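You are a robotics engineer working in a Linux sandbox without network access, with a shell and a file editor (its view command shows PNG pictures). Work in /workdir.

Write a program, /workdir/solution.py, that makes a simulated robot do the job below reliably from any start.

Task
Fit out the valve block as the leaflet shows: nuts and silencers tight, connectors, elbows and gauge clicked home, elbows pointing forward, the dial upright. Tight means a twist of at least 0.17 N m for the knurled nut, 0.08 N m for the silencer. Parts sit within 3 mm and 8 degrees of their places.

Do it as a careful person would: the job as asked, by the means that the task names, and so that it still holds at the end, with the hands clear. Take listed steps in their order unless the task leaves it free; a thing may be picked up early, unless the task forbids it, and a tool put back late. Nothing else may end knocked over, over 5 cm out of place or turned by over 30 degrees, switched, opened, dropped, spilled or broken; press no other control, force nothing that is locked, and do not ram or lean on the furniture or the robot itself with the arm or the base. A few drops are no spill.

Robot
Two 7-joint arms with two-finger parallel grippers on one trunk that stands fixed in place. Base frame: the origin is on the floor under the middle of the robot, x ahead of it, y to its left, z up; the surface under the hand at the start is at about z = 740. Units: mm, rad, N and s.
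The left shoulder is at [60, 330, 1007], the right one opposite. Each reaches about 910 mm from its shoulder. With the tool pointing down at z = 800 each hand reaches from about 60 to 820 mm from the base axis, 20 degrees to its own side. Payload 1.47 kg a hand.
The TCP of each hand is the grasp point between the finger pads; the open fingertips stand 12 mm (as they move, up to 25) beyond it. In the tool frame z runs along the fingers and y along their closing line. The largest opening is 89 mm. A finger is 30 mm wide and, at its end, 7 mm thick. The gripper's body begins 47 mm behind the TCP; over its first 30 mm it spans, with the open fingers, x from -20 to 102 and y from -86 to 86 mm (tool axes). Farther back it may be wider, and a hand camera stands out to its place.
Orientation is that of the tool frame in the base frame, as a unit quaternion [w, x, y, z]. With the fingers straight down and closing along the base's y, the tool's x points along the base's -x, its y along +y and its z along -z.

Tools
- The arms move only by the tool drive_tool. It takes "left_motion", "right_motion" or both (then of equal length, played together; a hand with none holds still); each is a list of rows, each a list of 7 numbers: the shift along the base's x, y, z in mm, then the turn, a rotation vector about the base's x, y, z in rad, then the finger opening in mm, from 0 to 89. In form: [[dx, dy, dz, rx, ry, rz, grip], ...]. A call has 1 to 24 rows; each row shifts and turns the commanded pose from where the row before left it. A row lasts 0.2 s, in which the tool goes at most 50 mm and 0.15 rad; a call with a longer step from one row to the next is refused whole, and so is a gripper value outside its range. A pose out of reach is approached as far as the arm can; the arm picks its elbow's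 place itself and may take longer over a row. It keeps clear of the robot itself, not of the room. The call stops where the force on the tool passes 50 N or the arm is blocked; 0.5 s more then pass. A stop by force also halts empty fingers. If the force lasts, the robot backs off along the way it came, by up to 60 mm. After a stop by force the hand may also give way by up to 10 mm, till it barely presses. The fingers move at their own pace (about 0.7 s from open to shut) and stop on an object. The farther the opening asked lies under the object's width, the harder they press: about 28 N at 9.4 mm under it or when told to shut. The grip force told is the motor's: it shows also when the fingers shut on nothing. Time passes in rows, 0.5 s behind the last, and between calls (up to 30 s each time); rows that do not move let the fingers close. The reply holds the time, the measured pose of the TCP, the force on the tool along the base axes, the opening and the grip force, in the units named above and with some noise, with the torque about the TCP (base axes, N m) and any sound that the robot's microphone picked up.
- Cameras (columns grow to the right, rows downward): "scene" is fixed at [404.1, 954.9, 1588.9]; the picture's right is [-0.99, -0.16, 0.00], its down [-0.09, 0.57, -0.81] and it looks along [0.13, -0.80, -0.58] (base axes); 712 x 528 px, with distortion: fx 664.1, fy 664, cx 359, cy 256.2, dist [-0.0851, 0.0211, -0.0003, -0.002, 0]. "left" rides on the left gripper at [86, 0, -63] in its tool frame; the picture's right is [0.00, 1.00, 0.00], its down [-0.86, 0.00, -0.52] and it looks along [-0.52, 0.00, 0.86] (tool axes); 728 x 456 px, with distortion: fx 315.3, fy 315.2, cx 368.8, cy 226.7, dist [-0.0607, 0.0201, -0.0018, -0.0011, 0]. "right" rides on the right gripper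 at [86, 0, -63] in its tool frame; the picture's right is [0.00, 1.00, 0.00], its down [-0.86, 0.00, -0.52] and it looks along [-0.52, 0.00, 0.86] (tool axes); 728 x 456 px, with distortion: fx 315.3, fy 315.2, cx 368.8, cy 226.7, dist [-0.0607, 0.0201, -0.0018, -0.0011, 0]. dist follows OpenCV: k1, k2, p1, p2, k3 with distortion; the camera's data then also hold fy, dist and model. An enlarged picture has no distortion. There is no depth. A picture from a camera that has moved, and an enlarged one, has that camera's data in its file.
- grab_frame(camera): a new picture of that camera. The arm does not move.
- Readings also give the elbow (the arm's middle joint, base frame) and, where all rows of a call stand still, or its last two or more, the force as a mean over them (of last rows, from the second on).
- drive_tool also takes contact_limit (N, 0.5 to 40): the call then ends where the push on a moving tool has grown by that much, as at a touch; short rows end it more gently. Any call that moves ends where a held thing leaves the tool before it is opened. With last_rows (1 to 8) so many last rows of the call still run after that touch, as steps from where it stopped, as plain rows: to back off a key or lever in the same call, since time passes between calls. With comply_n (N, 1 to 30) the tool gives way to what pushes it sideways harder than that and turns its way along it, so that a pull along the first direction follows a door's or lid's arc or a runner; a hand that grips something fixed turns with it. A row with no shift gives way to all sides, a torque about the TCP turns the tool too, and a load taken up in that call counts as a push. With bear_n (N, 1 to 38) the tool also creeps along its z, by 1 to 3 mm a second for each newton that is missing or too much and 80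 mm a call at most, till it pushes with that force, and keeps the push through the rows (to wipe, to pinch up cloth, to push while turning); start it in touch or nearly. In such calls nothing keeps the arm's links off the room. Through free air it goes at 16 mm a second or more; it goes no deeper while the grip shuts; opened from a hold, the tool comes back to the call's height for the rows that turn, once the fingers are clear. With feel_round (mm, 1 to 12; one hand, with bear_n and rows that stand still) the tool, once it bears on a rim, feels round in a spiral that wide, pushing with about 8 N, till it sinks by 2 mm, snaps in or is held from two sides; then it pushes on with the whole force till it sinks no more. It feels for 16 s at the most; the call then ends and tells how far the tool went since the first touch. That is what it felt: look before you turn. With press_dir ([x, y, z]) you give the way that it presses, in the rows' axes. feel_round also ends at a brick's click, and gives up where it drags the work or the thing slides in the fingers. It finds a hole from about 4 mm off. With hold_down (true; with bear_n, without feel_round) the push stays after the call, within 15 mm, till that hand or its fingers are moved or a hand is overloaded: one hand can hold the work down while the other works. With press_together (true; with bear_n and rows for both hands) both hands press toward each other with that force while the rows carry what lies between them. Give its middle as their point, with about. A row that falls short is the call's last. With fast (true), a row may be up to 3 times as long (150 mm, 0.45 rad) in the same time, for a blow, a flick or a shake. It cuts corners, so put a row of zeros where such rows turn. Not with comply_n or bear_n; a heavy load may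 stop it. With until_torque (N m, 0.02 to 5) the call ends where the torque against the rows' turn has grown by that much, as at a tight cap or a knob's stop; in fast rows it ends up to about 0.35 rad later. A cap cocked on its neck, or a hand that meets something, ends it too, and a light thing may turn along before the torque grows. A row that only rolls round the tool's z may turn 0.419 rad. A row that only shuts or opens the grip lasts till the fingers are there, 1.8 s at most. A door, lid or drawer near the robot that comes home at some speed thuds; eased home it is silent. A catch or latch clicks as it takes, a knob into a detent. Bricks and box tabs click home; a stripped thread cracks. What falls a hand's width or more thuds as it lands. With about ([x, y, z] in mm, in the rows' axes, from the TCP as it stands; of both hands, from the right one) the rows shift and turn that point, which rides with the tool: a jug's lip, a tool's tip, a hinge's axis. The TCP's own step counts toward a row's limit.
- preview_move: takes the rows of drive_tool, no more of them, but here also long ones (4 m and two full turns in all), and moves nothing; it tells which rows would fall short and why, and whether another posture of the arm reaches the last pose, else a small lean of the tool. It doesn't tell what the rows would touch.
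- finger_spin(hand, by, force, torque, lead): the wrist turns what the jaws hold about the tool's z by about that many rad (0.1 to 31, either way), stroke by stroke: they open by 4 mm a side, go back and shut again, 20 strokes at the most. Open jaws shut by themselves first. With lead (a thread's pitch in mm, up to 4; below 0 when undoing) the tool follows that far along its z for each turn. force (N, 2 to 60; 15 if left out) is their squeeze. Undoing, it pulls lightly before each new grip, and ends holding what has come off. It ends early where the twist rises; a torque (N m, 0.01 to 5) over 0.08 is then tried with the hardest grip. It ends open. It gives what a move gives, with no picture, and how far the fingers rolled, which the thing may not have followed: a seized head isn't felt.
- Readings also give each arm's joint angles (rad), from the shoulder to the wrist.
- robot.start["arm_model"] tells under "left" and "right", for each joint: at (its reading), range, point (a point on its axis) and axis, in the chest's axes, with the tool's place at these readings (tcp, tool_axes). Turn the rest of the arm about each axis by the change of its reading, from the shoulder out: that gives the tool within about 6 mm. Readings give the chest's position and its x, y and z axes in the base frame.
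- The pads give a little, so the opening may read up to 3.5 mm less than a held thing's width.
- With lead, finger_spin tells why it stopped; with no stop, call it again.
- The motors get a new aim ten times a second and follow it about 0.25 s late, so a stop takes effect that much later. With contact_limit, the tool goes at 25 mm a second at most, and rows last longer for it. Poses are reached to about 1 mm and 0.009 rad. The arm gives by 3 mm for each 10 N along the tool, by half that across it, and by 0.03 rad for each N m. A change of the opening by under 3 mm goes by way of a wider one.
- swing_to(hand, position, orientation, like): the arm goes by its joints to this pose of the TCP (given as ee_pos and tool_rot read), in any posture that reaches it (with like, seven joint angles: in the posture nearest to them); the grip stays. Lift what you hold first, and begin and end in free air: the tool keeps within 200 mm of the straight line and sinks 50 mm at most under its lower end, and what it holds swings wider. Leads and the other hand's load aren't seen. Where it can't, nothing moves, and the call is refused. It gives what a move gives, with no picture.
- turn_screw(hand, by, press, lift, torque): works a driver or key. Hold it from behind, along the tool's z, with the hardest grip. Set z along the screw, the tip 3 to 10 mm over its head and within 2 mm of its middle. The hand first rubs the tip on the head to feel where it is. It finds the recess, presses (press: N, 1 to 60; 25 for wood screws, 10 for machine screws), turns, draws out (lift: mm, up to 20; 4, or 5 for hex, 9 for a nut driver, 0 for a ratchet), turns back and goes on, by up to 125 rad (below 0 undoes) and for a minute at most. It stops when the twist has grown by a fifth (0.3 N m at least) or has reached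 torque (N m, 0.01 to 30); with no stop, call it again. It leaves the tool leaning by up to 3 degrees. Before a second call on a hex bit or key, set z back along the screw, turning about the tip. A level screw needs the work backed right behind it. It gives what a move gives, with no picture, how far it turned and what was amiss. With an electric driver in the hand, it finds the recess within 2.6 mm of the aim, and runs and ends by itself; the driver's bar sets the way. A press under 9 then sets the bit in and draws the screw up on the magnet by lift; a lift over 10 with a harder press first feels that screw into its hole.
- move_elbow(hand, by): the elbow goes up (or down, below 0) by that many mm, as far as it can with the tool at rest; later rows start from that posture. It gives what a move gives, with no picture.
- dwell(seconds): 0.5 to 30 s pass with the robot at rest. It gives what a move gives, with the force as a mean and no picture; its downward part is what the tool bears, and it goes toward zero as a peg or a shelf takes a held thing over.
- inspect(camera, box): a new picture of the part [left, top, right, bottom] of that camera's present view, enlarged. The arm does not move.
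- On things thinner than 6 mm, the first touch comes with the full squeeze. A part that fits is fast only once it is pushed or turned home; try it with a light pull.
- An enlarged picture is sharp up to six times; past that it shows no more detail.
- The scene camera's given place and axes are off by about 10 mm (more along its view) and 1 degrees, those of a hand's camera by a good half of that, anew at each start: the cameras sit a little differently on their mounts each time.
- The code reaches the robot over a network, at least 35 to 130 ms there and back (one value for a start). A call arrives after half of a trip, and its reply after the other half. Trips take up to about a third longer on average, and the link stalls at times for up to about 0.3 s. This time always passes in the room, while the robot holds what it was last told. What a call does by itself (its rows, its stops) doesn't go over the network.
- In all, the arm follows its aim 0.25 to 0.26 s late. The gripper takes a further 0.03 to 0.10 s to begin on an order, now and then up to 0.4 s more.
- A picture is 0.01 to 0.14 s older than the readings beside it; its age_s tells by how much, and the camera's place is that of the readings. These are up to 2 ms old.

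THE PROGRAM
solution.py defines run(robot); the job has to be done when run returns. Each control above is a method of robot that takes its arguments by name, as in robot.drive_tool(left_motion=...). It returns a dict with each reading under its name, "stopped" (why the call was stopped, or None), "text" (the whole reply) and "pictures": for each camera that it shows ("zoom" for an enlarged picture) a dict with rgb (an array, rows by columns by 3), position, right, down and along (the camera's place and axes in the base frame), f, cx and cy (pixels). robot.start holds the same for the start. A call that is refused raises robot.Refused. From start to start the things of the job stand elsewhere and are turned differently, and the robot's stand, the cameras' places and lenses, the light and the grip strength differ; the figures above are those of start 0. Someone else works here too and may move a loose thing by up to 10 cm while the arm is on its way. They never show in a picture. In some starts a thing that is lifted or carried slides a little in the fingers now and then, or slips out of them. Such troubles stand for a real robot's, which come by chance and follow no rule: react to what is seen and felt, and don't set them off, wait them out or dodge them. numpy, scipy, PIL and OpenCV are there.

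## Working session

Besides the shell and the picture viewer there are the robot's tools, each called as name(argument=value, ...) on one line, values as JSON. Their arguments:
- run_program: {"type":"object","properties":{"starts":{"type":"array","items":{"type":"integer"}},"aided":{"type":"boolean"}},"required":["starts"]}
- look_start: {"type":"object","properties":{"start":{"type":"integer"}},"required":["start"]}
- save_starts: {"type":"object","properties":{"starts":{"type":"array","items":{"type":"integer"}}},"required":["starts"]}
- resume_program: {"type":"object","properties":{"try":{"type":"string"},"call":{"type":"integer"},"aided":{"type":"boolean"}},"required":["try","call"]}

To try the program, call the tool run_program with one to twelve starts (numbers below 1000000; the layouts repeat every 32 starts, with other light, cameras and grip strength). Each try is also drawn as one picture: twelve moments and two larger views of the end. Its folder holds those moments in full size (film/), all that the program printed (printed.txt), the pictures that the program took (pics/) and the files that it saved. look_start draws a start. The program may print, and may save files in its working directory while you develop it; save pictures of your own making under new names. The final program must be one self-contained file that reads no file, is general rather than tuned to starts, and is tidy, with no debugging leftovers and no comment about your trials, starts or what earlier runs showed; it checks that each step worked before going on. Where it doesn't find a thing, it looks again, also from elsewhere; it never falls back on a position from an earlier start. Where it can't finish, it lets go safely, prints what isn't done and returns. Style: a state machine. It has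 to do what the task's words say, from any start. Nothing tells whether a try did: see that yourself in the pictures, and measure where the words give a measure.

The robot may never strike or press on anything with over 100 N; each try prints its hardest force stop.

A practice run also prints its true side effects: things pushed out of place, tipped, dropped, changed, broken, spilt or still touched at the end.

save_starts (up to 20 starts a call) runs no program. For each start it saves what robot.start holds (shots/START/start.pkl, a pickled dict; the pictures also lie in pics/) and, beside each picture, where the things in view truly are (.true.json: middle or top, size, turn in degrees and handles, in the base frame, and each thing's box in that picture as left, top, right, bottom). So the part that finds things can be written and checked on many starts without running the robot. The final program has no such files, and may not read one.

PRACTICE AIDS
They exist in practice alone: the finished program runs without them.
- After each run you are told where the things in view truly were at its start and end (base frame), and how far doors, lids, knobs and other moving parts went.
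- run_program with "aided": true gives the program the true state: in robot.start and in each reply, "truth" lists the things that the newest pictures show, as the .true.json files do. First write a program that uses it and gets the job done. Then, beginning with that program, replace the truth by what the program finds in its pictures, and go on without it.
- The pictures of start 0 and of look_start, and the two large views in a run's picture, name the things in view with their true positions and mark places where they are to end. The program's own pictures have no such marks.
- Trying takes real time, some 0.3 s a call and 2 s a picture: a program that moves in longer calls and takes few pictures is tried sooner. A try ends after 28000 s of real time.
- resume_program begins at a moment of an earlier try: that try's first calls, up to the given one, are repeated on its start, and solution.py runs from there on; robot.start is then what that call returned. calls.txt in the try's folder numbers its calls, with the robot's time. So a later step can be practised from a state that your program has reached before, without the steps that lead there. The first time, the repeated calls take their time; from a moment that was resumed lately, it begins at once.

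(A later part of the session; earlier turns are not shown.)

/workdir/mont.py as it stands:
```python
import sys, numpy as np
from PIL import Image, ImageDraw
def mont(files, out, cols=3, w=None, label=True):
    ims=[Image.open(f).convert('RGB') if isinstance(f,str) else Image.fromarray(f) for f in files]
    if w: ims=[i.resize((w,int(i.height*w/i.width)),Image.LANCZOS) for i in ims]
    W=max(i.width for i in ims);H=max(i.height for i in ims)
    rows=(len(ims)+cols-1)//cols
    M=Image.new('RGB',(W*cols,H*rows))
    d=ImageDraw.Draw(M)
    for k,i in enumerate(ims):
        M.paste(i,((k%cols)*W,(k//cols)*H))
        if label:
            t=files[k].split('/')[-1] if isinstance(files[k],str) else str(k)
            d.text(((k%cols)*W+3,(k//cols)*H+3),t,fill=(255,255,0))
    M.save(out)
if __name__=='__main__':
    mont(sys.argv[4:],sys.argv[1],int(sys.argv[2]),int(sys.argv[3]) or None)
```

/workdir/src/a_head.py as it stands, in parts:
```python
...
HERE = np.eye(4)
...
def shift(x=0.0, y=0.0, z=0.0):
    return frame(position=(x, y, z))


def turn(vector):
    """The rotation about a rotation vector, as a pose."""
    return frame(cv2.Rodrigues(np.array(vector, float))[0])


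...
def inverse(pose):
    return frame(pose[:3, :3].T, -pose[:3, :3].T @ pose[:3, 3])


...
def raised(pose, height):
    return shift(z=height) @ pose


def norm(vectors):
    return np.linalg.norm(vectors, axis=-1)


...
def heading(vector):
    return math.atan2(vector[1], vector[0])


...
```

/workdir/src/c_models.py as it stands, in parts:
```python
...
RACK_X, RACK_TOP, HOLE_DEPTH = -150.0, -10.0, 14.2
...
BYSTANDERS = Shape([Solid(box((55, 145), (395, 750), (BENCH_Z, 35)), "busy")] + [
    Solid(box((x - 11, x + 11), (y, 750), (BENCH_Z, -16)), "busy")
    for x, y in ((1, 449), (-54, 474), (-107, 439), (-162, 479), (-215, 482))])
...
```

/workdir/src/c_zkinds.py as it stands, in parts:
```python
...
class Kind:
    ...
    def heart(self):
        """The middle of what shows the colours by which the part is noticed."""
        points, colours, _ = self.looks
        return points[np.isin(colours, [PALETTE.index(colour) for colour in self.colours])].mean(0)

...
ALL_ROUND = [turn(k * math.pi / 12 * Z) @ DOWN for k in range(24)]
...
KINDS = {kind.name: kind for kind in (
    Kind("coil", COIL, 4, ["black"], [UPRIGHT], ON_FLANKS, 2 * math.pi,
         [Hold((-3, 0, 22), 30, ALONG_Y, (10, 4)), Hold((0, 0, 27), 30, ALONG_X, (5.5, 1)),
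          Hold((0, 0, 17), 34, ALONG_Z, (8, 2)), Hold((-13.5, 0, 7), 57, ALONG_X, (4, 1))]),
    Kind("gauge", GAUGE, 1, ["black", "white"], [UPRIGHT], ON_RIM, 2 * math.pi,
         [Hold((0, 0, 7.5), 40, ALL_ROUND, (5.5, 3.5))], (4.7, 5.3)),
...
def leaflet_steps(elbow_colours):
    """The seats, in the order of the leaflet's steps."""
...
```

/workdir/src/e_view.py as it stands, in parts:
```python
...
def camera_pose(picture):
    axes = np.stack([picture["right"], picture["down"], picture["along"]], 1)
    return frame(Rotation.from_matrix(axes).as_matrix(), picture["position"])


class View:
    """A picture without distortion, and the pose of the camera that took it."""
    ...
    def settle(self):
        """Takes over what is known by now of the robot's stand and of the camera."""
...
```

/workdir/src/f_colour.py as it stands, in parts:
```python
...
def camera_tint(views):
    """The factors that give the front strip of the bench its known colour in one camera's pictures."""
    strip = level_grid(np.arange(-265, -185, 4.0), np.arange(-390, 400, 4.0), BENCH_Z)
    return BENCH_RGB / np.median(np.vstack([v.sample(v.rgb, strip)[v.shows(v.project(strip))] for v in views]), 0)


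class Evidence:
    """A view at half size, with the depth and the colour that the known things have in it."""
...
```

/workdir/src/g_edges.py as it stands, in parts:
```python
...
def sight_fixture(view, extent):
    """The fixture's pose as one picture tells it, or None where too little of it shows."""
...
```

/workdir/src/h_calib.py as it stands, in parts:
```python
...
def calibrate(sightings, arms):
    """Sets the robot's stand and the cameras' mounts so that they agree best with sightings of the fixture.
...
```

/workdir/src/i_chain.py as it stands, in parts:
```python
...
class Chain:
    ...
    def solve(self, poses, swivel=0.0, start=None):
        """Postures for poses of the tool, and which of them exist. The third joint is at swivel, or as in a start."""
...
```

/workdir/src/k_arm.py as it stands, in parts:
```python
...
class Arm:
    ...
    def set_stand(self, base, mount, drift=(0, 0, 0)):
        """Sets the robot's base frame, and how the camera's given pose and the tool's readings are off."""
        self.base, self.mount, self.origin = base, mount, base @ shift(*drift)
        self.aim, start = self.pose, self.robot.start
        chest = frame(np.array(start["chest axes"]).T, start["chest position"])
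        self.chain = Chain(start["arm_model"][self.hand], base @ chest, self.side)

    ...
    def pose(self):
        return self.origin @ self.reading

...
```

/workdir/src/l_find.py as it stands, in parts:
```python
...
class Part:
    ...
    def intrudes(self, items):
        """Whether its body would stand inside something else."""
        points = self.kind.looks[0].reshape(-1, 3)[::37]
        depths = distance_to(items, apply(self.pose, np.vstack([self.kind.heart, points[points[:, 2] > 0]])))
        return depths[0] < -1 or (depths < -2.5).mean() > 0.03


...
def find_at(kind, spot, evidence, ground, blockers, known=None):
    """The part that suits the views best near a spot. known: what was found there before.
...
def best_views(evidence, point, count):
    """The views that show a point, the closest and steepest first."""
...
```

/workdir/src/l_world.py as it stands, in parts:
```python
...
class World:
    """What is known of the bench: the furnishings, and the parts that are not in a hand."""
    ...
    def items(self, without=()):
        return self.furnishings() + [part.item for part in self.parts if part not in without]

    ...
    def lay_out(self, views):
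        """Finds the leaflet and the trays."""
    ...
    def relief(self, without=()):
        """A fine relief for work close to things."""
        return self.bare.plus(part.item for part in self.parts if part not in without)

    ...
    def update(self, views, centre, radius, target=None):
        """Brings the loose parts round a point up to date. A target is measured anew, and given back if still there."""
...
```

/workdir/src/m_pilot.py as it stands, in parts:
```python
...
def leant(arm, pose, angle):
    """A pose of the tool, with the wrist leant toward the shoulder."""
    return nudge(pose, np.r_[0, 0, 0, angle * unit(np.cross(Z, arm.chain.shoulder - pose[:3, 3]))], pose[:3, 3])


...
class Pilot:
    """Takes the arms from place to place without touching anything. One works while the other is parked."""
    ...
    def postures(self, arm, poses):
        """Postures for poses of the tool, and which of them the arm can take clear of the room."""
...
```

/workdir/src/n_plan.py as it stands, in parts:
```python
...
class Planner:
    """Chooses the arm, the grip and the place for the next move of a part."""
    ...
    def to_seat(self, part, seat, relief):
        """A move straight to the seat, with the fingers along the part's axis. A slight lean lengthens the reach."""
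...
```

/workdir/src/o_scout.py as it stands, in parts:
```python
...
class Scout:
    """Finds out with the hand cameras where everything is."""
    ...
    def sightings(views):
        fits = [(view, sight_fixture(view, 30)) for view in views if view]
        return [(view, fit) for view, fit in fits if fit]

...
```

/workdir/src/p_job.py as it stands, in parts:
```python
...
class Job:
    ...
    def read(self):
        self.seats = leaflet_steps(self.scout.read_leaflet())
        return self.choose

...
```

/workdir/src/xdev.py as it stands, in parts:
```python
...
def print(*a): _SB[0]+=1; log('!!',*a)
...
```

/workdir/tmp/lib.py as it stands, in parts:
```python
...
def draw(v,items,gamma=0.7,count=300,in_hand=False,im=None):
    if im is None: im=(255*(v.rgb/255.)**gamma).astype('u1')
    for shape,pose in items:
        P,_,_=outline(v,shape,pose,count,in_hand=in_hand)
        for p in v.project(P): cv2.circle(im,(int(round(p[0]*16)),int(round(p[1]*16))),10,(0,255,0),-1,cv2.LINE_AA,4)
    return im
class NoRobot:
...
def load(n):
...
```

```bash
cd /workdir; pkill -f "sleep 120"; awk 'NR%3==1' tmp/mem.log | tr '\n' ';'; echo; for d in runs/033_start*; do echo $d $(stat -c %y $d/solution.py $d/printed.txt | cut -c12-19); done; mkdir -p tmp/keep; for n in 28 30 31; do cp -r runs/033_start$n/pics tmp/keep/p$n; done; python3 mont.py tmp/m.png 4 320 $(ls runs/033_start28/pics | grep png | sort -n | sed -n '24,47p' | sed 's#^#runs/033_start28/pics/#'); python3 mont.py tmp/m2.png 3 430 runs/033_start30/pics/000_scene.png runs/033_start30/pics/000_left.png $(ls runs/033_start30/pics | grep png | sort -n | sed -n '14,23p' | sed 's#^#runs/033_start30/pics/#'); cat src/l_find.py
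```

```text
12:54:13 371 3612 1.17;13:00:13 1735 2249 0.58;13:06:13 1666 2318 0.73;13:12:13 1645 2339 0.38;13:18:13 1662 2322 0.29;13:24:13 1675 2309 0.13;13:30:14 1685 2299 0.15;13:36:14 1579 2404 0.09;13:42:14 718 3266 0.01;13:48:14 656 3328 0.04;13:54:14 500 3484 0.07;14:00:14 495 3489 0.02;14:06:14 490 3494 0.55;14:12:14 492 3491 0.63;14:18:14 335 3649 0.29;
runs/033_start27 12:56:31 13:38:02
runs/033_start28 12:56:30 14:17:52
runs/033_start29 12:55:58 12:55:59
runs/033_start30 12:56:33 13:51:13
runs/033_start31 12:55:56 13:38:01
runs/033_start44 12:56:31 12:56:32
runs/033_start46 12:55:56 12:55:57
runs/033_start55 12:55:57 12:57:46
# ------------------------------------------------------------------------- finding the parts

CHANCE = np.random.default_rng(0)
ANY_TURNS = Rotation.from_quat(CHANCE.normal(size=(2500, 4))).as_matrix()
LEVEL_SPREAD = (3, 3, 0.5, 0.002, 0.002, 0.15)
FREE_SPREAD = (3, 3, 3, 0.15, 0.15, 0.15)
SEATED_SPREAD = (0.5, 0.5, 3, 0.003, 0.003, 0.15)


def coverage(kind, turns, centres, evidence):
    """For many placings of a part: the area by which it explains the views better, and the area in sight."""
    points, colours, areas = kind.looks
    turns, centres = np.float32(turns), np.float32(centres)
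    gains, in_sight = np.zeros((2, len(turns)))
    for seen in evidence:
        sides = (np.einsum("nab,na->nb", turns, np.float32(seen.view.eye) - centres) @ kind.SIDES.T).argmax(1)
        pixels, shown = seen.locate((points[sides] - kind.heart) @ turns.transpose(0, 2, 1) + centres[:, None])
        gains += areas[sides] * (seen.gain(colours[sides], pixels) * shown).mean(1)
        in_sight += areas[sides] * shown.mean(1)
    return gains, in_sight


def agreement(kind, pose, evidence):
    """How well a part at a pose explains the views, from -1 to 1. None where too little of it is in sight."""
    gains, in_sight = coverage(kind, pose[None, :3, :3], apply(pose, kind.heart)[None], evidence)
    return gains[0] / in_sight[0] if in_sight[0] > 0.55 * kind.looks[2].mean() else None


def depth_below(kind, turns):
    """How far a part reaches down from its heart."""
    return -((kind.tips - kind.heart) @ turns[:, 2].T).min(0)


def climb(kind, turns, centres, evidence, ground=None):
    """The best poses that a random search reaches from given placings. On a ground, they only slide and spin."""
    def settle(turns, centres):
        lowest = depth_below(kind, turns)
        if ground is None:
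            centres[:, 2] = np.maximum(centres[:, 2], BENCH_Z - 0.5 + lowest)
        else:
            level = ground.at(centres)
            in_hole = (turns[:, 2, 2] > 0.9) & (level > RACK_TOP - 1)
            centres[:, 2] = level + np.where(in_hole, kind.heart[2] + kind.proud, lowest)
        return coverage(kind, turns, centres, evidence)[0]

    tries = 20
    runners, free, steps = (30, np.ones(6), (3.5, 3, 2.5, 2, 1.5, 1.2, 0.8)) if ground is None else \
        (10, np.array([1, 1, 0, 0, 0, 1]), (3.5, 2.5, 1.6, 1.0))
    best = np.argsort(-settle(turns, centres))[:runners]
    for step in steps:
        moves = CHANCE.normal(size=(len(best), tries, 6)) * step * free
        moves[:, 0] = 0
        turns = Rotation.from_rotvec(moves[..., 3:].reshape(-1, 3) / 16).as_matrix() @ np.repeat(turns[best], tries, 0)
        centres = (centres[best, None] + moves[..., :3]).reshape(-1, 3)
        scores = settle(turns, centres)
        best = scores.reshape(-1, tries).argmax(1) + np.arange(0, len(scores), tries)
    return [frame(turns[k], centres[k] - turns[k] @ kind.heart) for k in best[np.argsort(-scores[best])]]


def difference(kind, pose, other):
    """How far the part at one pose is shifted and turned from the part at another, symmetry aside."""
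    apart = norm(apply(pose, kind.shape.centre) - apply(other, kind.shape.centre))
    between = inverse(other) @ pose
    tilt = math.acos(np.clip(between[2, 2], -1, 1))
    spin = wrap(heading((align(between[:3, 2], Z) @ between)[:3, 0]), kind.period) if kind.period else 0.0
    return apart, math.hypot(tilt, spin)


@dataclass(eq=False)
class Part:
    kind: Kind
    pose: np.ndarray
    level: bool = True          # it rests on a level face
    agreement: float = 1.0
    support: float = 1.0
    seat: object = None         # where it is fitted

    @property
    def heart(self):
        return apply(self.pose, self.kind.heart)

    @property
    def item(self):
        return self.kind.shape, self.pose

    @property
    def merit(self):
        usual = any(self.pose[2, :3] @ rest[2, :3] > 0.98 for rest in (UPRIGHT, *self.kind.rests))
        steady = (0.07 if self.kind.holes else 0.2) * self.level * (0.5 + 0.5 * usual)
        return 0.6 * self.agreement + self.support + steady

    @property
    def likely(self):
        """Whether its colours and its edges both speak for it, or its edges beyond doubt."""
        return (self.agreement > 0.12 and self.support > max(0.62, 0.85 - 0.6 * self.agreement)
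                or self.agreement > -0.25 and self.support > 0.88)

    def intrudes(self, items):
        """Whether its body would stand inside something else."""
        points = self.kind.looks[0].reshape(-1, 3)[::37]
        depths = distance_to(items, apply(self.pose, np.vstack([self.kind.heart, points[points[:, 2] > 0]])))
        return depths[0] < -1 or (depths < -2.5).mean() > 0.03


def dial_profile(pose, views, radii, channel):
    """One channel of the views' tones round the gauge's dial, degree by degree and less its median."""
    angles = np.radians(np.arange(360))
    spokes = np.arange(*radii, 0.5)[:, None, None] * np.stack([np.cos(angles), np.sin(angles), 0 * angles], 1)
    points, profile, total = apply(pose, spokes + 15.8 * Z), np.zeros(360), 1e-6
    for view in views:
        shown, weight = view.shows(view.project(points)), view.scale_at(pose[:3, 3])
        if unit(view.eye - pose[:3, 3]) @ pose[:3, 2] > 0.3 and shown.any():
            values = tones(view.sample(view.rgb, points), view.tint)[channel]
            profile += weight * (np.clip(values - np.median(values[shown]), -0.6, 0.6) * shown).mean(0)
            total += weight
    return profile / total


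def read_dial(pose, views):
    """The gauge's pose, turned about its axis: roughly by the red needle, then exactly by the scale's ticks."""
    redness, darkness = dial_profile(pose, views, (7, 12.5), 1), -dial_profile(pose, views, (14.5, 16.5), 0)
    rough = redness.argmax() - NEEDLE if redness.max() > 0.15 else 0
    turns = rough + np.arange(-12, 12.1, 0.25)
    on_ticks = np.interp(turns[:, None] + TICKS, np.arange(360), darkness, period=360).mean(1)
    return pose @ turn(math.radians(turns[on_ticks.argmax()] if np.ptp(on_ticks) > 0.1 else rough) * Z)


def fit_part(kind, guess, views, *settings):
    fit = fit_edges(kind.shape, guess, views, *settings)
    if kind.shape is GAUGE:
        fit.pose = read_dial(fit.pose, views)
    return fit


def fit_in_hand(kind, held, view, width):
    """How a part sits between the pads: as it was taken, unless the picture shows that it slid."""
    fingers = [(finger_shape(width - 3), view.tool)]        # edges close by the pads mislead
    taken, axes = view.tool @ held, view.tool[:3, :3]
    centre = apply(taken, kind.shape.centre)
    lean = round(math.atan2(axes[2, 0], -axes[2, 2]), 1)
    downs = np.array([(math.sin(angle), 0, math.cos(angle)) for angle in {0.0, lean, -lean}])

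    def fit(step, spread, reaches=(2, 1.3, 0.8, 0.5, 0.3), count=300):
        guess = nudge(taken, np.r_[axes @ step[:3], axes @ step[3:]], centre)
        root = np.kron(np.eye(2), axes) * spread
        return fit_part(kind, guess, [view], reaches, root @ root.T, count, fingers, True)

    def step_of(found):
        return np.r_[(apply(found.pose, kind.shape.centre) - centre) @ axes,
                     turn_of(found.pose @ inverse(taken)) @ axes]

    def merit(found):
        """Its support, less what speaks against any other slide than a short one downward."""
        step = step_of(found)
        along, across = downs @ step[:3], np.cross(downs, step[:3])[:, 1]
        sliding = np.minimum(0.028 * along ** 2, np.where(along > 0, 0.04 + 0.005 * along, 1))
        return found.support - min((sliding + 0.02 * across ** 2).min() + 2 * step[4] ** 2, 0.25)

    fits = [fit(np.zeros(6), (1.5, 0.5, 0.5, 0.004, 0.02, 0.02))]
    loose = (1, 0.5, 1.5, 0.004, 0.06, 0.02)
    fits += [fit(np.r_[length * down, 0, 0, 0], loose) for down in downs for length in (2.5, 5, 8, 11)]
    if max(map(merit, fits)) < 0.65:
        rough = [fit(np.array([x, 0, z, 0, tilt, 0]), (5, 0.5, 5, 0.004, 0.15, 0.02), (2.5, 1.5, 0.8), 120)
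                 for x in range(-9, 10, 3) for z in (-3, 2, 7, 12) for tilt in (-0.25, 0, 0.25)]
        fits.append(fit(step_of(max(rough, key=merit)), loose))
    return max(fits, key=merit)


def sharpen(kind, pose, level, evidence, blockers):
    """The part that a rough pose leads to, made exact by its edges."""
    views = [seen.view for seen in evidence[:4]]
    fit = fit_part(kind, pose, views, (2, 1.3, 0.8, 0.5), LEVEL_SPREAD if level else FREE_SPREAD, 160, blockers)
    return Part(kind, fit.pose, level, agreement(kind, fit.pose, evidence) or -1.0, fit.support)


def distinct(kind, poses, count):
    """The first so many of some poses that are turned apart from each other."""
    kept = []
    for pose in poses:
        if len(kept) < count and all(difference(kind, pose, other)[1] > 0.3 for other in kept):
            kept.append(pose)
    return kept


def find_at(kind, spot, evidence, ground, blockers, known=None):
    """The part that suits the views best near a spot. known: what was found there before.

    A nut looks much alike however it lies, so every way is tried for it, and each also turned over.
    """
    nut = kind.shape is NUT

    def exact(poses, level):
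        found = [sharpen(kind, pose, level, evidence, blockers) for pose in poses]
        return found + [sharpen(kind, find.pose @ shift(*2 * NUT.centre) @ UPSIDE_DOWN, level, evidence, blockers)
                        for find in found if nut]

    def tries(turns, level, count):
        centres = spot + CHANCE.uniform(-1, 1, (len(turns), 3)) * (0.3 if level else 0.2) * kind.shape.radius
        centres[:, 2] = ground.at(centres) + depth_below(kind, turns) + CHANCE.uniform(0, 6, len(turns))
        return exact(distinct(kind, climb(kind, turns, centres, evidence[:3], ground if level else None), count), level)

    def merit(find):
        boss_up = nut and find.pose[2, 2] < -0.98 and find.support > 0.75
        return find.merit + 0.2 * boss_up - 0.3 * find.intrudes(blockers) - (not find.likely)

    def convincing():
        return any(find.merit > 1.3 and find.support > 0.8 * nut for find in finds)

    finds = exact([known.pose], known.level) if known else []
    yaws = Rotation.from_rotvec(np.arange(500)[:, None] * Z * 2.4).as_matrix()
    for rests in ([UPRIGHT, *kind.rests], [UPSIDE_DOWN] * (not nut) + kind.sides[::len(kind.sides) // 5 + 1]):
        if nut or not convincing():
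            finds += tries(np.vstack([yaws @ rest[:3, :3] for rest in rests]), True, 3 if nut else 1)
    if not convincing():
        finds += tries(ANY_TURNS, False, 3)
    return max(finds, key=merit)


def hints(kind, evidence, spots):
    """How strongly the views show the kind's colours, unexplained, over each of a grid of spots."""
    width = 0.2 * kind.looks[2].mean() ** 0.5 / norm(spots[1, 0, :2] - spots[0, 0, :2])
    layers = []
    for share in (0.5, 0.9):
        above = np.float32(spots + share * np.ptp(kind.tips @ kind.rests[0][2, :3]) * Z)
        gains, counts = np.zeros((2, *spots.shape[:2]), np.float32)
        for seen in evidence:
            pixels, shown = seen.locate(above)
            gains += shown * np.max([seen.gain(PALETTE.index(colour), pixels) for colour in kind.colours], 0)
            counts += shown
        layers.append(cv2.GaussianBlur(np.where(counts > 0, gains / np.maximum(counts, 1), -0.5), (0, 0), width))
    return np.max(layers, 0)


def best_views(evidence, point, count):
    """The views that show a point, the closest and steepest first."""
    around = np.float32(point + 12 * np.vstack([np.eye(3), -np.eye(3)[:2]]))
    shares = [seen.locate(around)[1].mean() for seen in evidence]
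    order = sorted(range(len(evidence)), key=lambda k: -shares[k] ** 2 * evidence[k].view.scale_at(point)
                   * unit(evidence[k].view.eye - point)[2])
    return [evidence[k] for k in order[:count] if shares[k] > 0.5]


def find_all(kind, evidence, spots, ground, blockers, tries):
    """The parts of a kind that the views show over some spots and that are not yet known, the best first.

    Also gives the places where its colours show, but no such part could be made out.
    """
    strengths, finds, doubts = hints(kind, evidence, spots), [], []
    for _ in range(tries):
        cell = np.unravel_index(strengths.argmax(), strengths.shape)
        if strengths[cell] < 0.1:
            break
        near = best_views(evidence, spots[cell] + 12 * Z, 5)
        strengths[norm((spots - spots[cell])[..., :2]) < kind.shape.radius] = -1
        if near:
            find = find_at(kind, spots[cell], near, ground, blockers)
            if find.likely and not find.intrudes(blockers + [other.item for other in finds]):
                finds.append(find)
                strengths[norm((spots - find.heart)[..., :2]) < kind.shape.radius] = -1
            else:
                doubts.append(spots[cell] + 12 * Z)
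    return sorted(finds, key=lambda find: -find.merit), doubts
```

View /workdir/tmp/m.png

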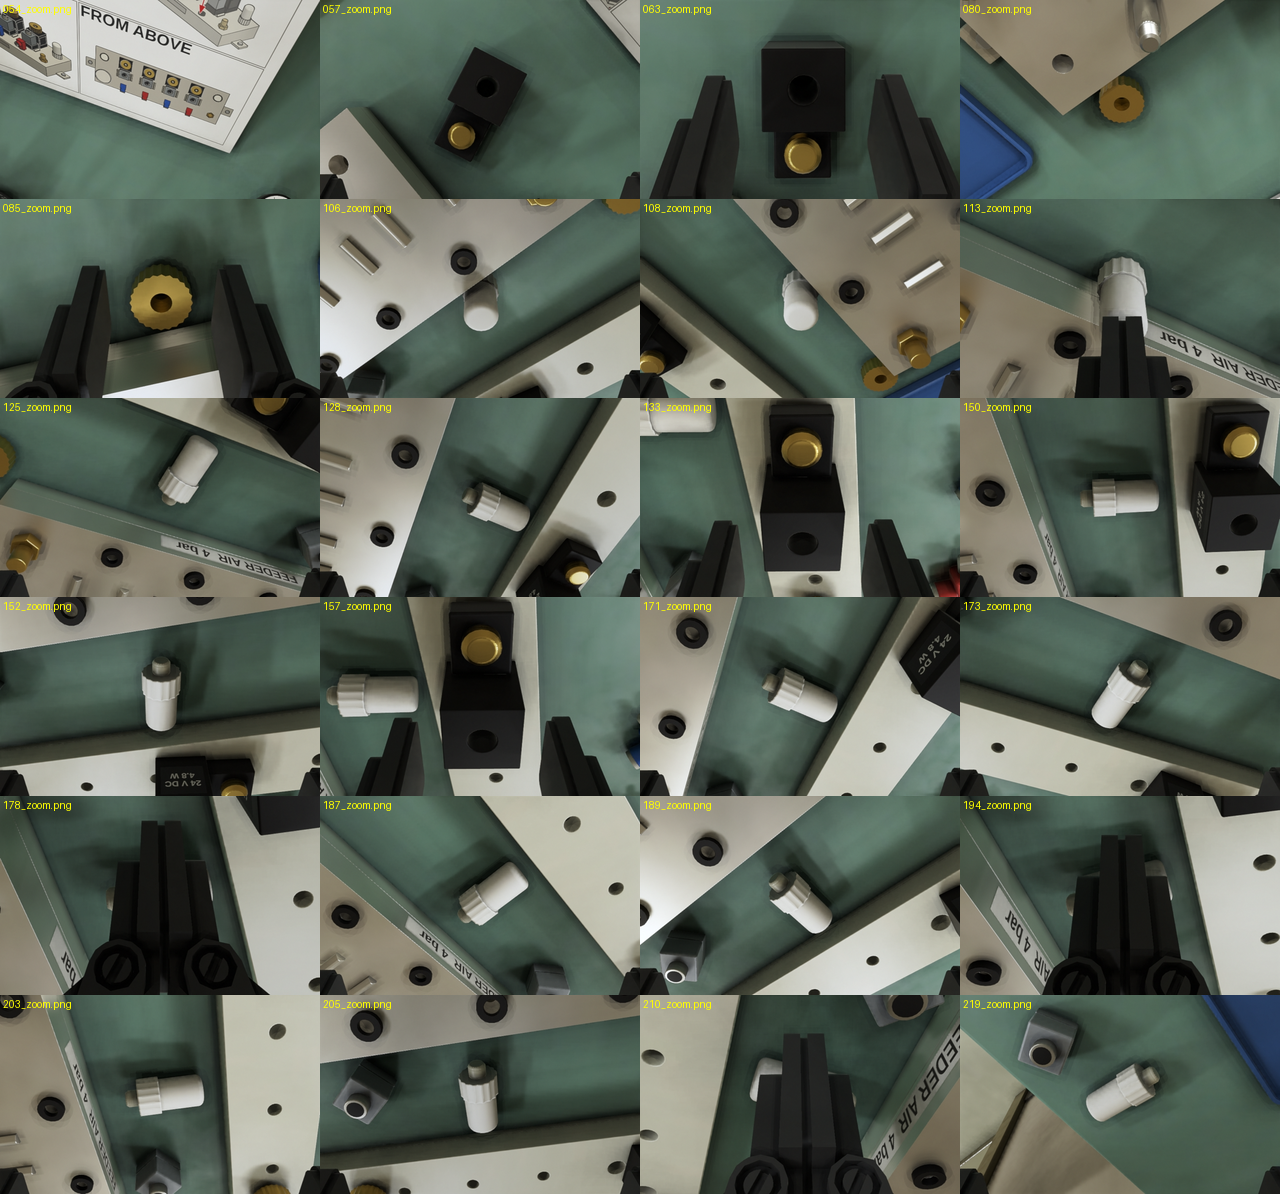

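View /workdir/tmp/m2.png

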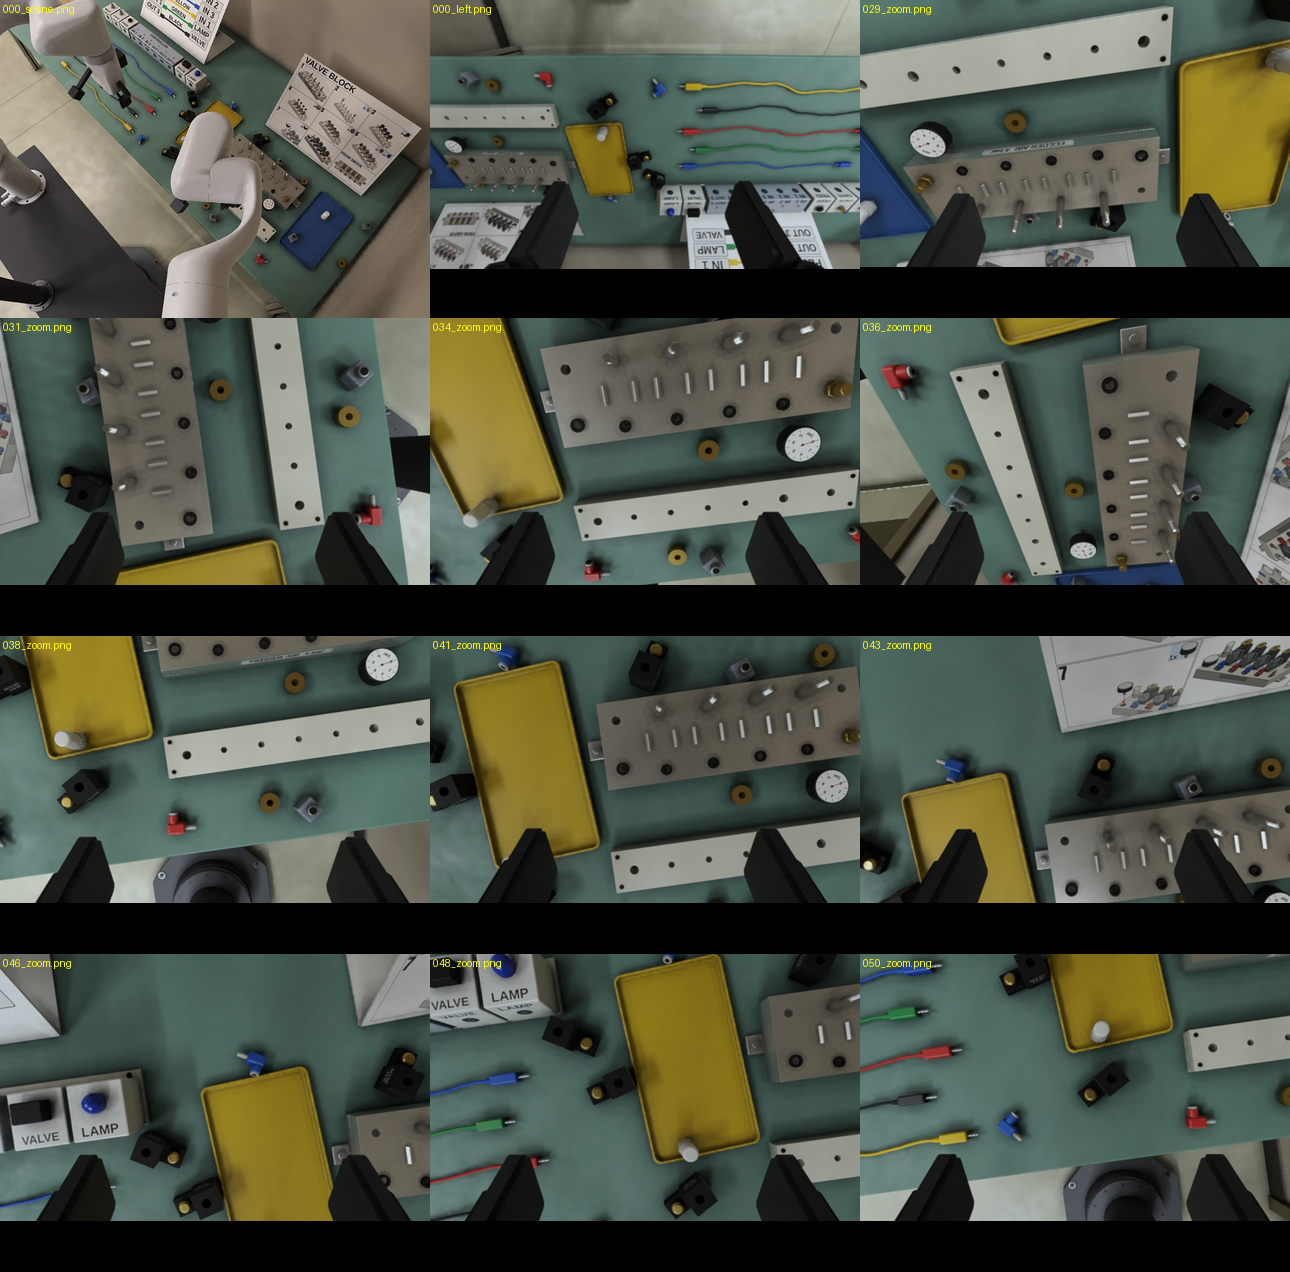

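save_starts(starts=[22,23,24,25,26,27,28,29,30,31])

```text
shots/22: start.pkl, pics/000_scene.true.json, pics/000_right.true.json, pics/000_left.true.json
shots/23: start.pkl, pics/000_scene.true.json, pics/000_right.true.json, pics/000_left.true.json
shots/24: start.pkl, pics/000_scene.true.json, pics/000_right.true.json, pics/000_left.true.json
shots/25: start.pkl, pics/000_scene.true.json, pics/000_right.true.json, pics/000_left.true.json
shots/26: start.pkl, pics/000_scene.true.json, pics/000_right.true.json, pics/000_left.true.json
shots/27: start.pkl, pics/000_scene.true.json, pics/000_right.true.json, pics/000_left.true.json
shots/28: start.pkl, pics/000_scene.true.json, pics/000_right.true.json, pics/000_left.true.json
shots/29: start.pkl, pics/000_scene.true.json, pics/000_right.true.json, pics/000_left.true.json
shots/30: start.pkl, pics/000_scene.true.json, pics/000_right.true.json, pics/000_left.true.json
shots/31: start.pkl, pics/000_scene.true.json, pics/000_right.true.json, pics/000_left.true.json
```

```bash
cd /workdir && cat >> tmp/lib.py <<'EOF'
def rebuild(d,n=None,cache=True):
    """The world after the survey of a try of the final build."""
    p='/workdir/runs/'+d; n=int(d.split('start')[1]) if n is None else n
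    fs=sorted(glob.glob(p+'/pics/*_zoom.png'),key=lambda f:int(os.path.basename(f).split('_')[0]))
    w=World(); pi=Pilot(NoRobot(n),w); arms=pi.arms
    def view(f,a):
        j=json.load(open(f[:-3]+'json')); j['rgb']=cv2.imread(f)[...,::-1].copy()
        a.opening=89; a.reading=camera_pose(j)@inverse(a.camera); return View(j,a)
    fit=next(filter(None,(sight_fixture(view(f,arms[0]),200) for f in fs[:6])))
    base=inverse(shift(*fit.pose[:2,3])@turn(heading(fit.pose[:3,0])*Z))@arms[0].base
    for b in arms: b.set_stand(base,HERE)
    vs=[view(f,arms[k//10]) for k,f in enumerate(fs[:20])]
    calibrate(Scout.sightings(vs),arms)
    for a in arms: a.tint=camera_tint([v for v in vs if v.arm is a])
    for v in vs: v.settle()
    w.lay_out(vs[4:10]+vs[14:]); w.update(vs,np.zeros(3),600)
    return w,pi,Planner(w,pi),vs,lambda k,h=0:view(p+'/pics/%03d_zoom.png'%k,arms[h])
EOF
cat > tmp/r28.py <<'EOF'
exec(open('/workdir/tmp/lib.py').read())
w,pi,pl,vs,view=rebuild('033_start28')
print(inverse(pi.arms[0].base)[:3,3],[(p.kind.name,p.heart.round().tolist()) for p in w.parts if p.kind.name in('silencer','gauge')],len(w.parts),w.leaflet[:3,3])
seat=leaflet_steps(['blue','red','blue','red'])[0]
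for a in pi.arms:
    print(a.hand,a.chain.shoulder)
    for lean in (0,.025,.05,.08,.12):
        for h in (0,10,25):
            T=np.array([raised(leant(a,seat.pose@shift(z=39)@R,lean),h) for R in ALL_ROUND]); j,f=pi.postures(a,T); j2,f2=a.chain.solve(T,start=np.array([j[0,0] if j.any() else 0,.5,0,1,0,.6,0]))
            print('  ',lean,h,f.sum(),j[f][:1],f2.sum(),j2[f2][:1],norm(T[0,:3,3]-290*T[0,:3,2]-a.chain.shoulder).round())
K=seat.kind
for y in (135,-90):
    p=Part(K,shift(RACK_X,y,RACK_TOP)); print(y,pl.to_seat(p,seat,w.relief()))
EOF
cat > tmp/r30.py <<'EOF'
exec(open('/workdir/tmp/lib.py').read())
w,pi,pl,vs,view=rebuild('033_start30')
print(inverse(pi.arms[0].base)[:3,3],[(p.kind.name,p.heart.round().tolist()) for p in w.parts if p.kind.name in('coil',)],len(w.parts),w.doubts[KINDS['coil']])
ev=[Evidence(v,w.items()) for v in vs]; s=np.array([42.,392,-30])
f=find_at(KINDS['coil'],s,best_views(ev,s+12*Z,5),w.ground,w.items()); print(f.heart,f.agreement,f.support,f.likely,f.intrudes(w.items()))
mont([draw(v,[(BYSTANDERS,HERE),f.item],count=1500) for v in (vs[17],vs[18])],'/workdir/tmp/m.png',2)
EOF
```

```text
(no output)
```

```bash
cd /workdir && (python3 tmp/r28.py > tmp/o1 2>&1 & python3 tmp/r30.py > tmp/o2 2>&1; wait); cat tmp/o1 tmp/o2; tail -62 runs/033_start31/calls.txt >/dev/null; ls runs/033_start31/pics | grep png | sort -n | tail -22 | tr '\n' ' '; python3 mont.py tmp/m2.png 4 320 runs/033_start31/pics/000_scene.png $(ls runs/033_start31/pics | grep png | sort -n | tail -18 | head -15| sed 's#^#runs/033_start31/pics/#'); ls runs/033_start31/film
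```

```text
[ 719.66 -189.64  770.16] [('gauge', [157.0, -225.0, -3.0]), ('silencer', [-62.0, -71.0, -8.0]), ('silencer', [-229.0, -261.0, -19.0])] 18 [192.49  32.24 -30.  ]
right [-659.07 -141.94  237.5 ]
   0 0 0 [] 0 [] 745.0
   0 10 0 [] 0 [] 746.0
   0 25 0 [] 0 [] 748.0
   0.025 0 0 [] 0 [] 737.0
   0.025 10 0 [] 0 [] 739.0
   0.025 25 0 [] 0 [] 741.0
   0.05 0 0 [] 0 [] 730.0
   0.05 10 0 [] 0 [] 731.0
   0.05 25 0 [] 0 [] 734.0
   0.08 0 0 [] 24 [[ 0.37  1.21  0.    0.62 -0.    1.23 -2.76]] 721.0
   0.08 10 0 [] 24 [[ 0.37  1.2   0.    0.6  -0.    1.25 -2.76]] 723.0
   0.08 25 0 [] 24 [[ 0.37  1.21  0.    0.56 -0.    1.3  -2.76]] 725.0
   0.12 0 22 [[ 0.37  1.11  0.    0.81 -0.    1.1  -2.76]] 24 [[ 0.37  1.11  0.    0.81 -0.    1.1  -2.76]] 710.0
   0.12 10 22 [[ 0.37  1.1   0.    0.8  -0.    1.12 -2.76]] 24 [[ 0.37  1.1   0.    0.8  -0.    1.12 -2.76]] 711.0
   0.12 25 22 [[ 0.37  1.09  0.    0.78 -0.    1.15 -2.76]] 24 [[ 0.37  1.09  0.    0.78 -0.    1.15 -2.76]] 713.0
left [-660.78  518.06  237.65]
   0 0 0 [] 0 [] 796.0
   0 10 0 [] 0 [] 797.0
   0 25 0 [] 0 [] 799.0
   0.025 0 0 [] 0 [] 789.0
   0.025 10 0 [] 0 [] 790.0
   0.025 25 0 [] 0 [] 792.0
   0.05 0 0 [] 0 [] 781.0
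   0.05 10 0 [] 0 [] 783.0
   0.05 25 0 [] 0 [] 785.0
   0.08 0 0 [] 0 [] 773.0
   0.08 10 0 [] 0 [] 774.0
   0.08 25 0 [] 0 [] 776.0
   0.12 0 0 [] 0 [] 761.0
   0.12 10 0 [] 0 [] 762.0
   0.12 25 0 [] 0 [] 764.0
135 None
-90 None
[ 669.74 -189.94  768.93] [('coil', [-174.0, 267.0, -16.0]), ('coil', [-26.0, 342.0, -16.0]), ('coil', [88.0, 85.0, -16.0])] 18 [array([ 40., 390., -18.]), array([ 64., -30., -18.])]
[ 40.24 389.51 -16.12] 0.74087559752398 0.70115244 True True
758_zoom.png 769_zoom.png 771_zoom.png 776_zoom.png 784_zoom.png 792_zoom.png 795_zoom.png 797_zoom.png 802_zoom.png 818_zoom.png 830_zoom.png 832_zoom.png 837_zoom.png 845_zoom.png 854_zoom.png 858_zoom.png 861_zoom.png 865_zoom.png 873_zoom.png 881_zoom.png 883_zoom.png 885_zoom.png 00_0s.png
01_38s.png
02_80s.png
03_197s.png
04_278s.png
05_452s.png
06_557s.png
07_820s.png
08_1189s.png
09_1505s.png
10_1763s.png
11_1993s.png
```

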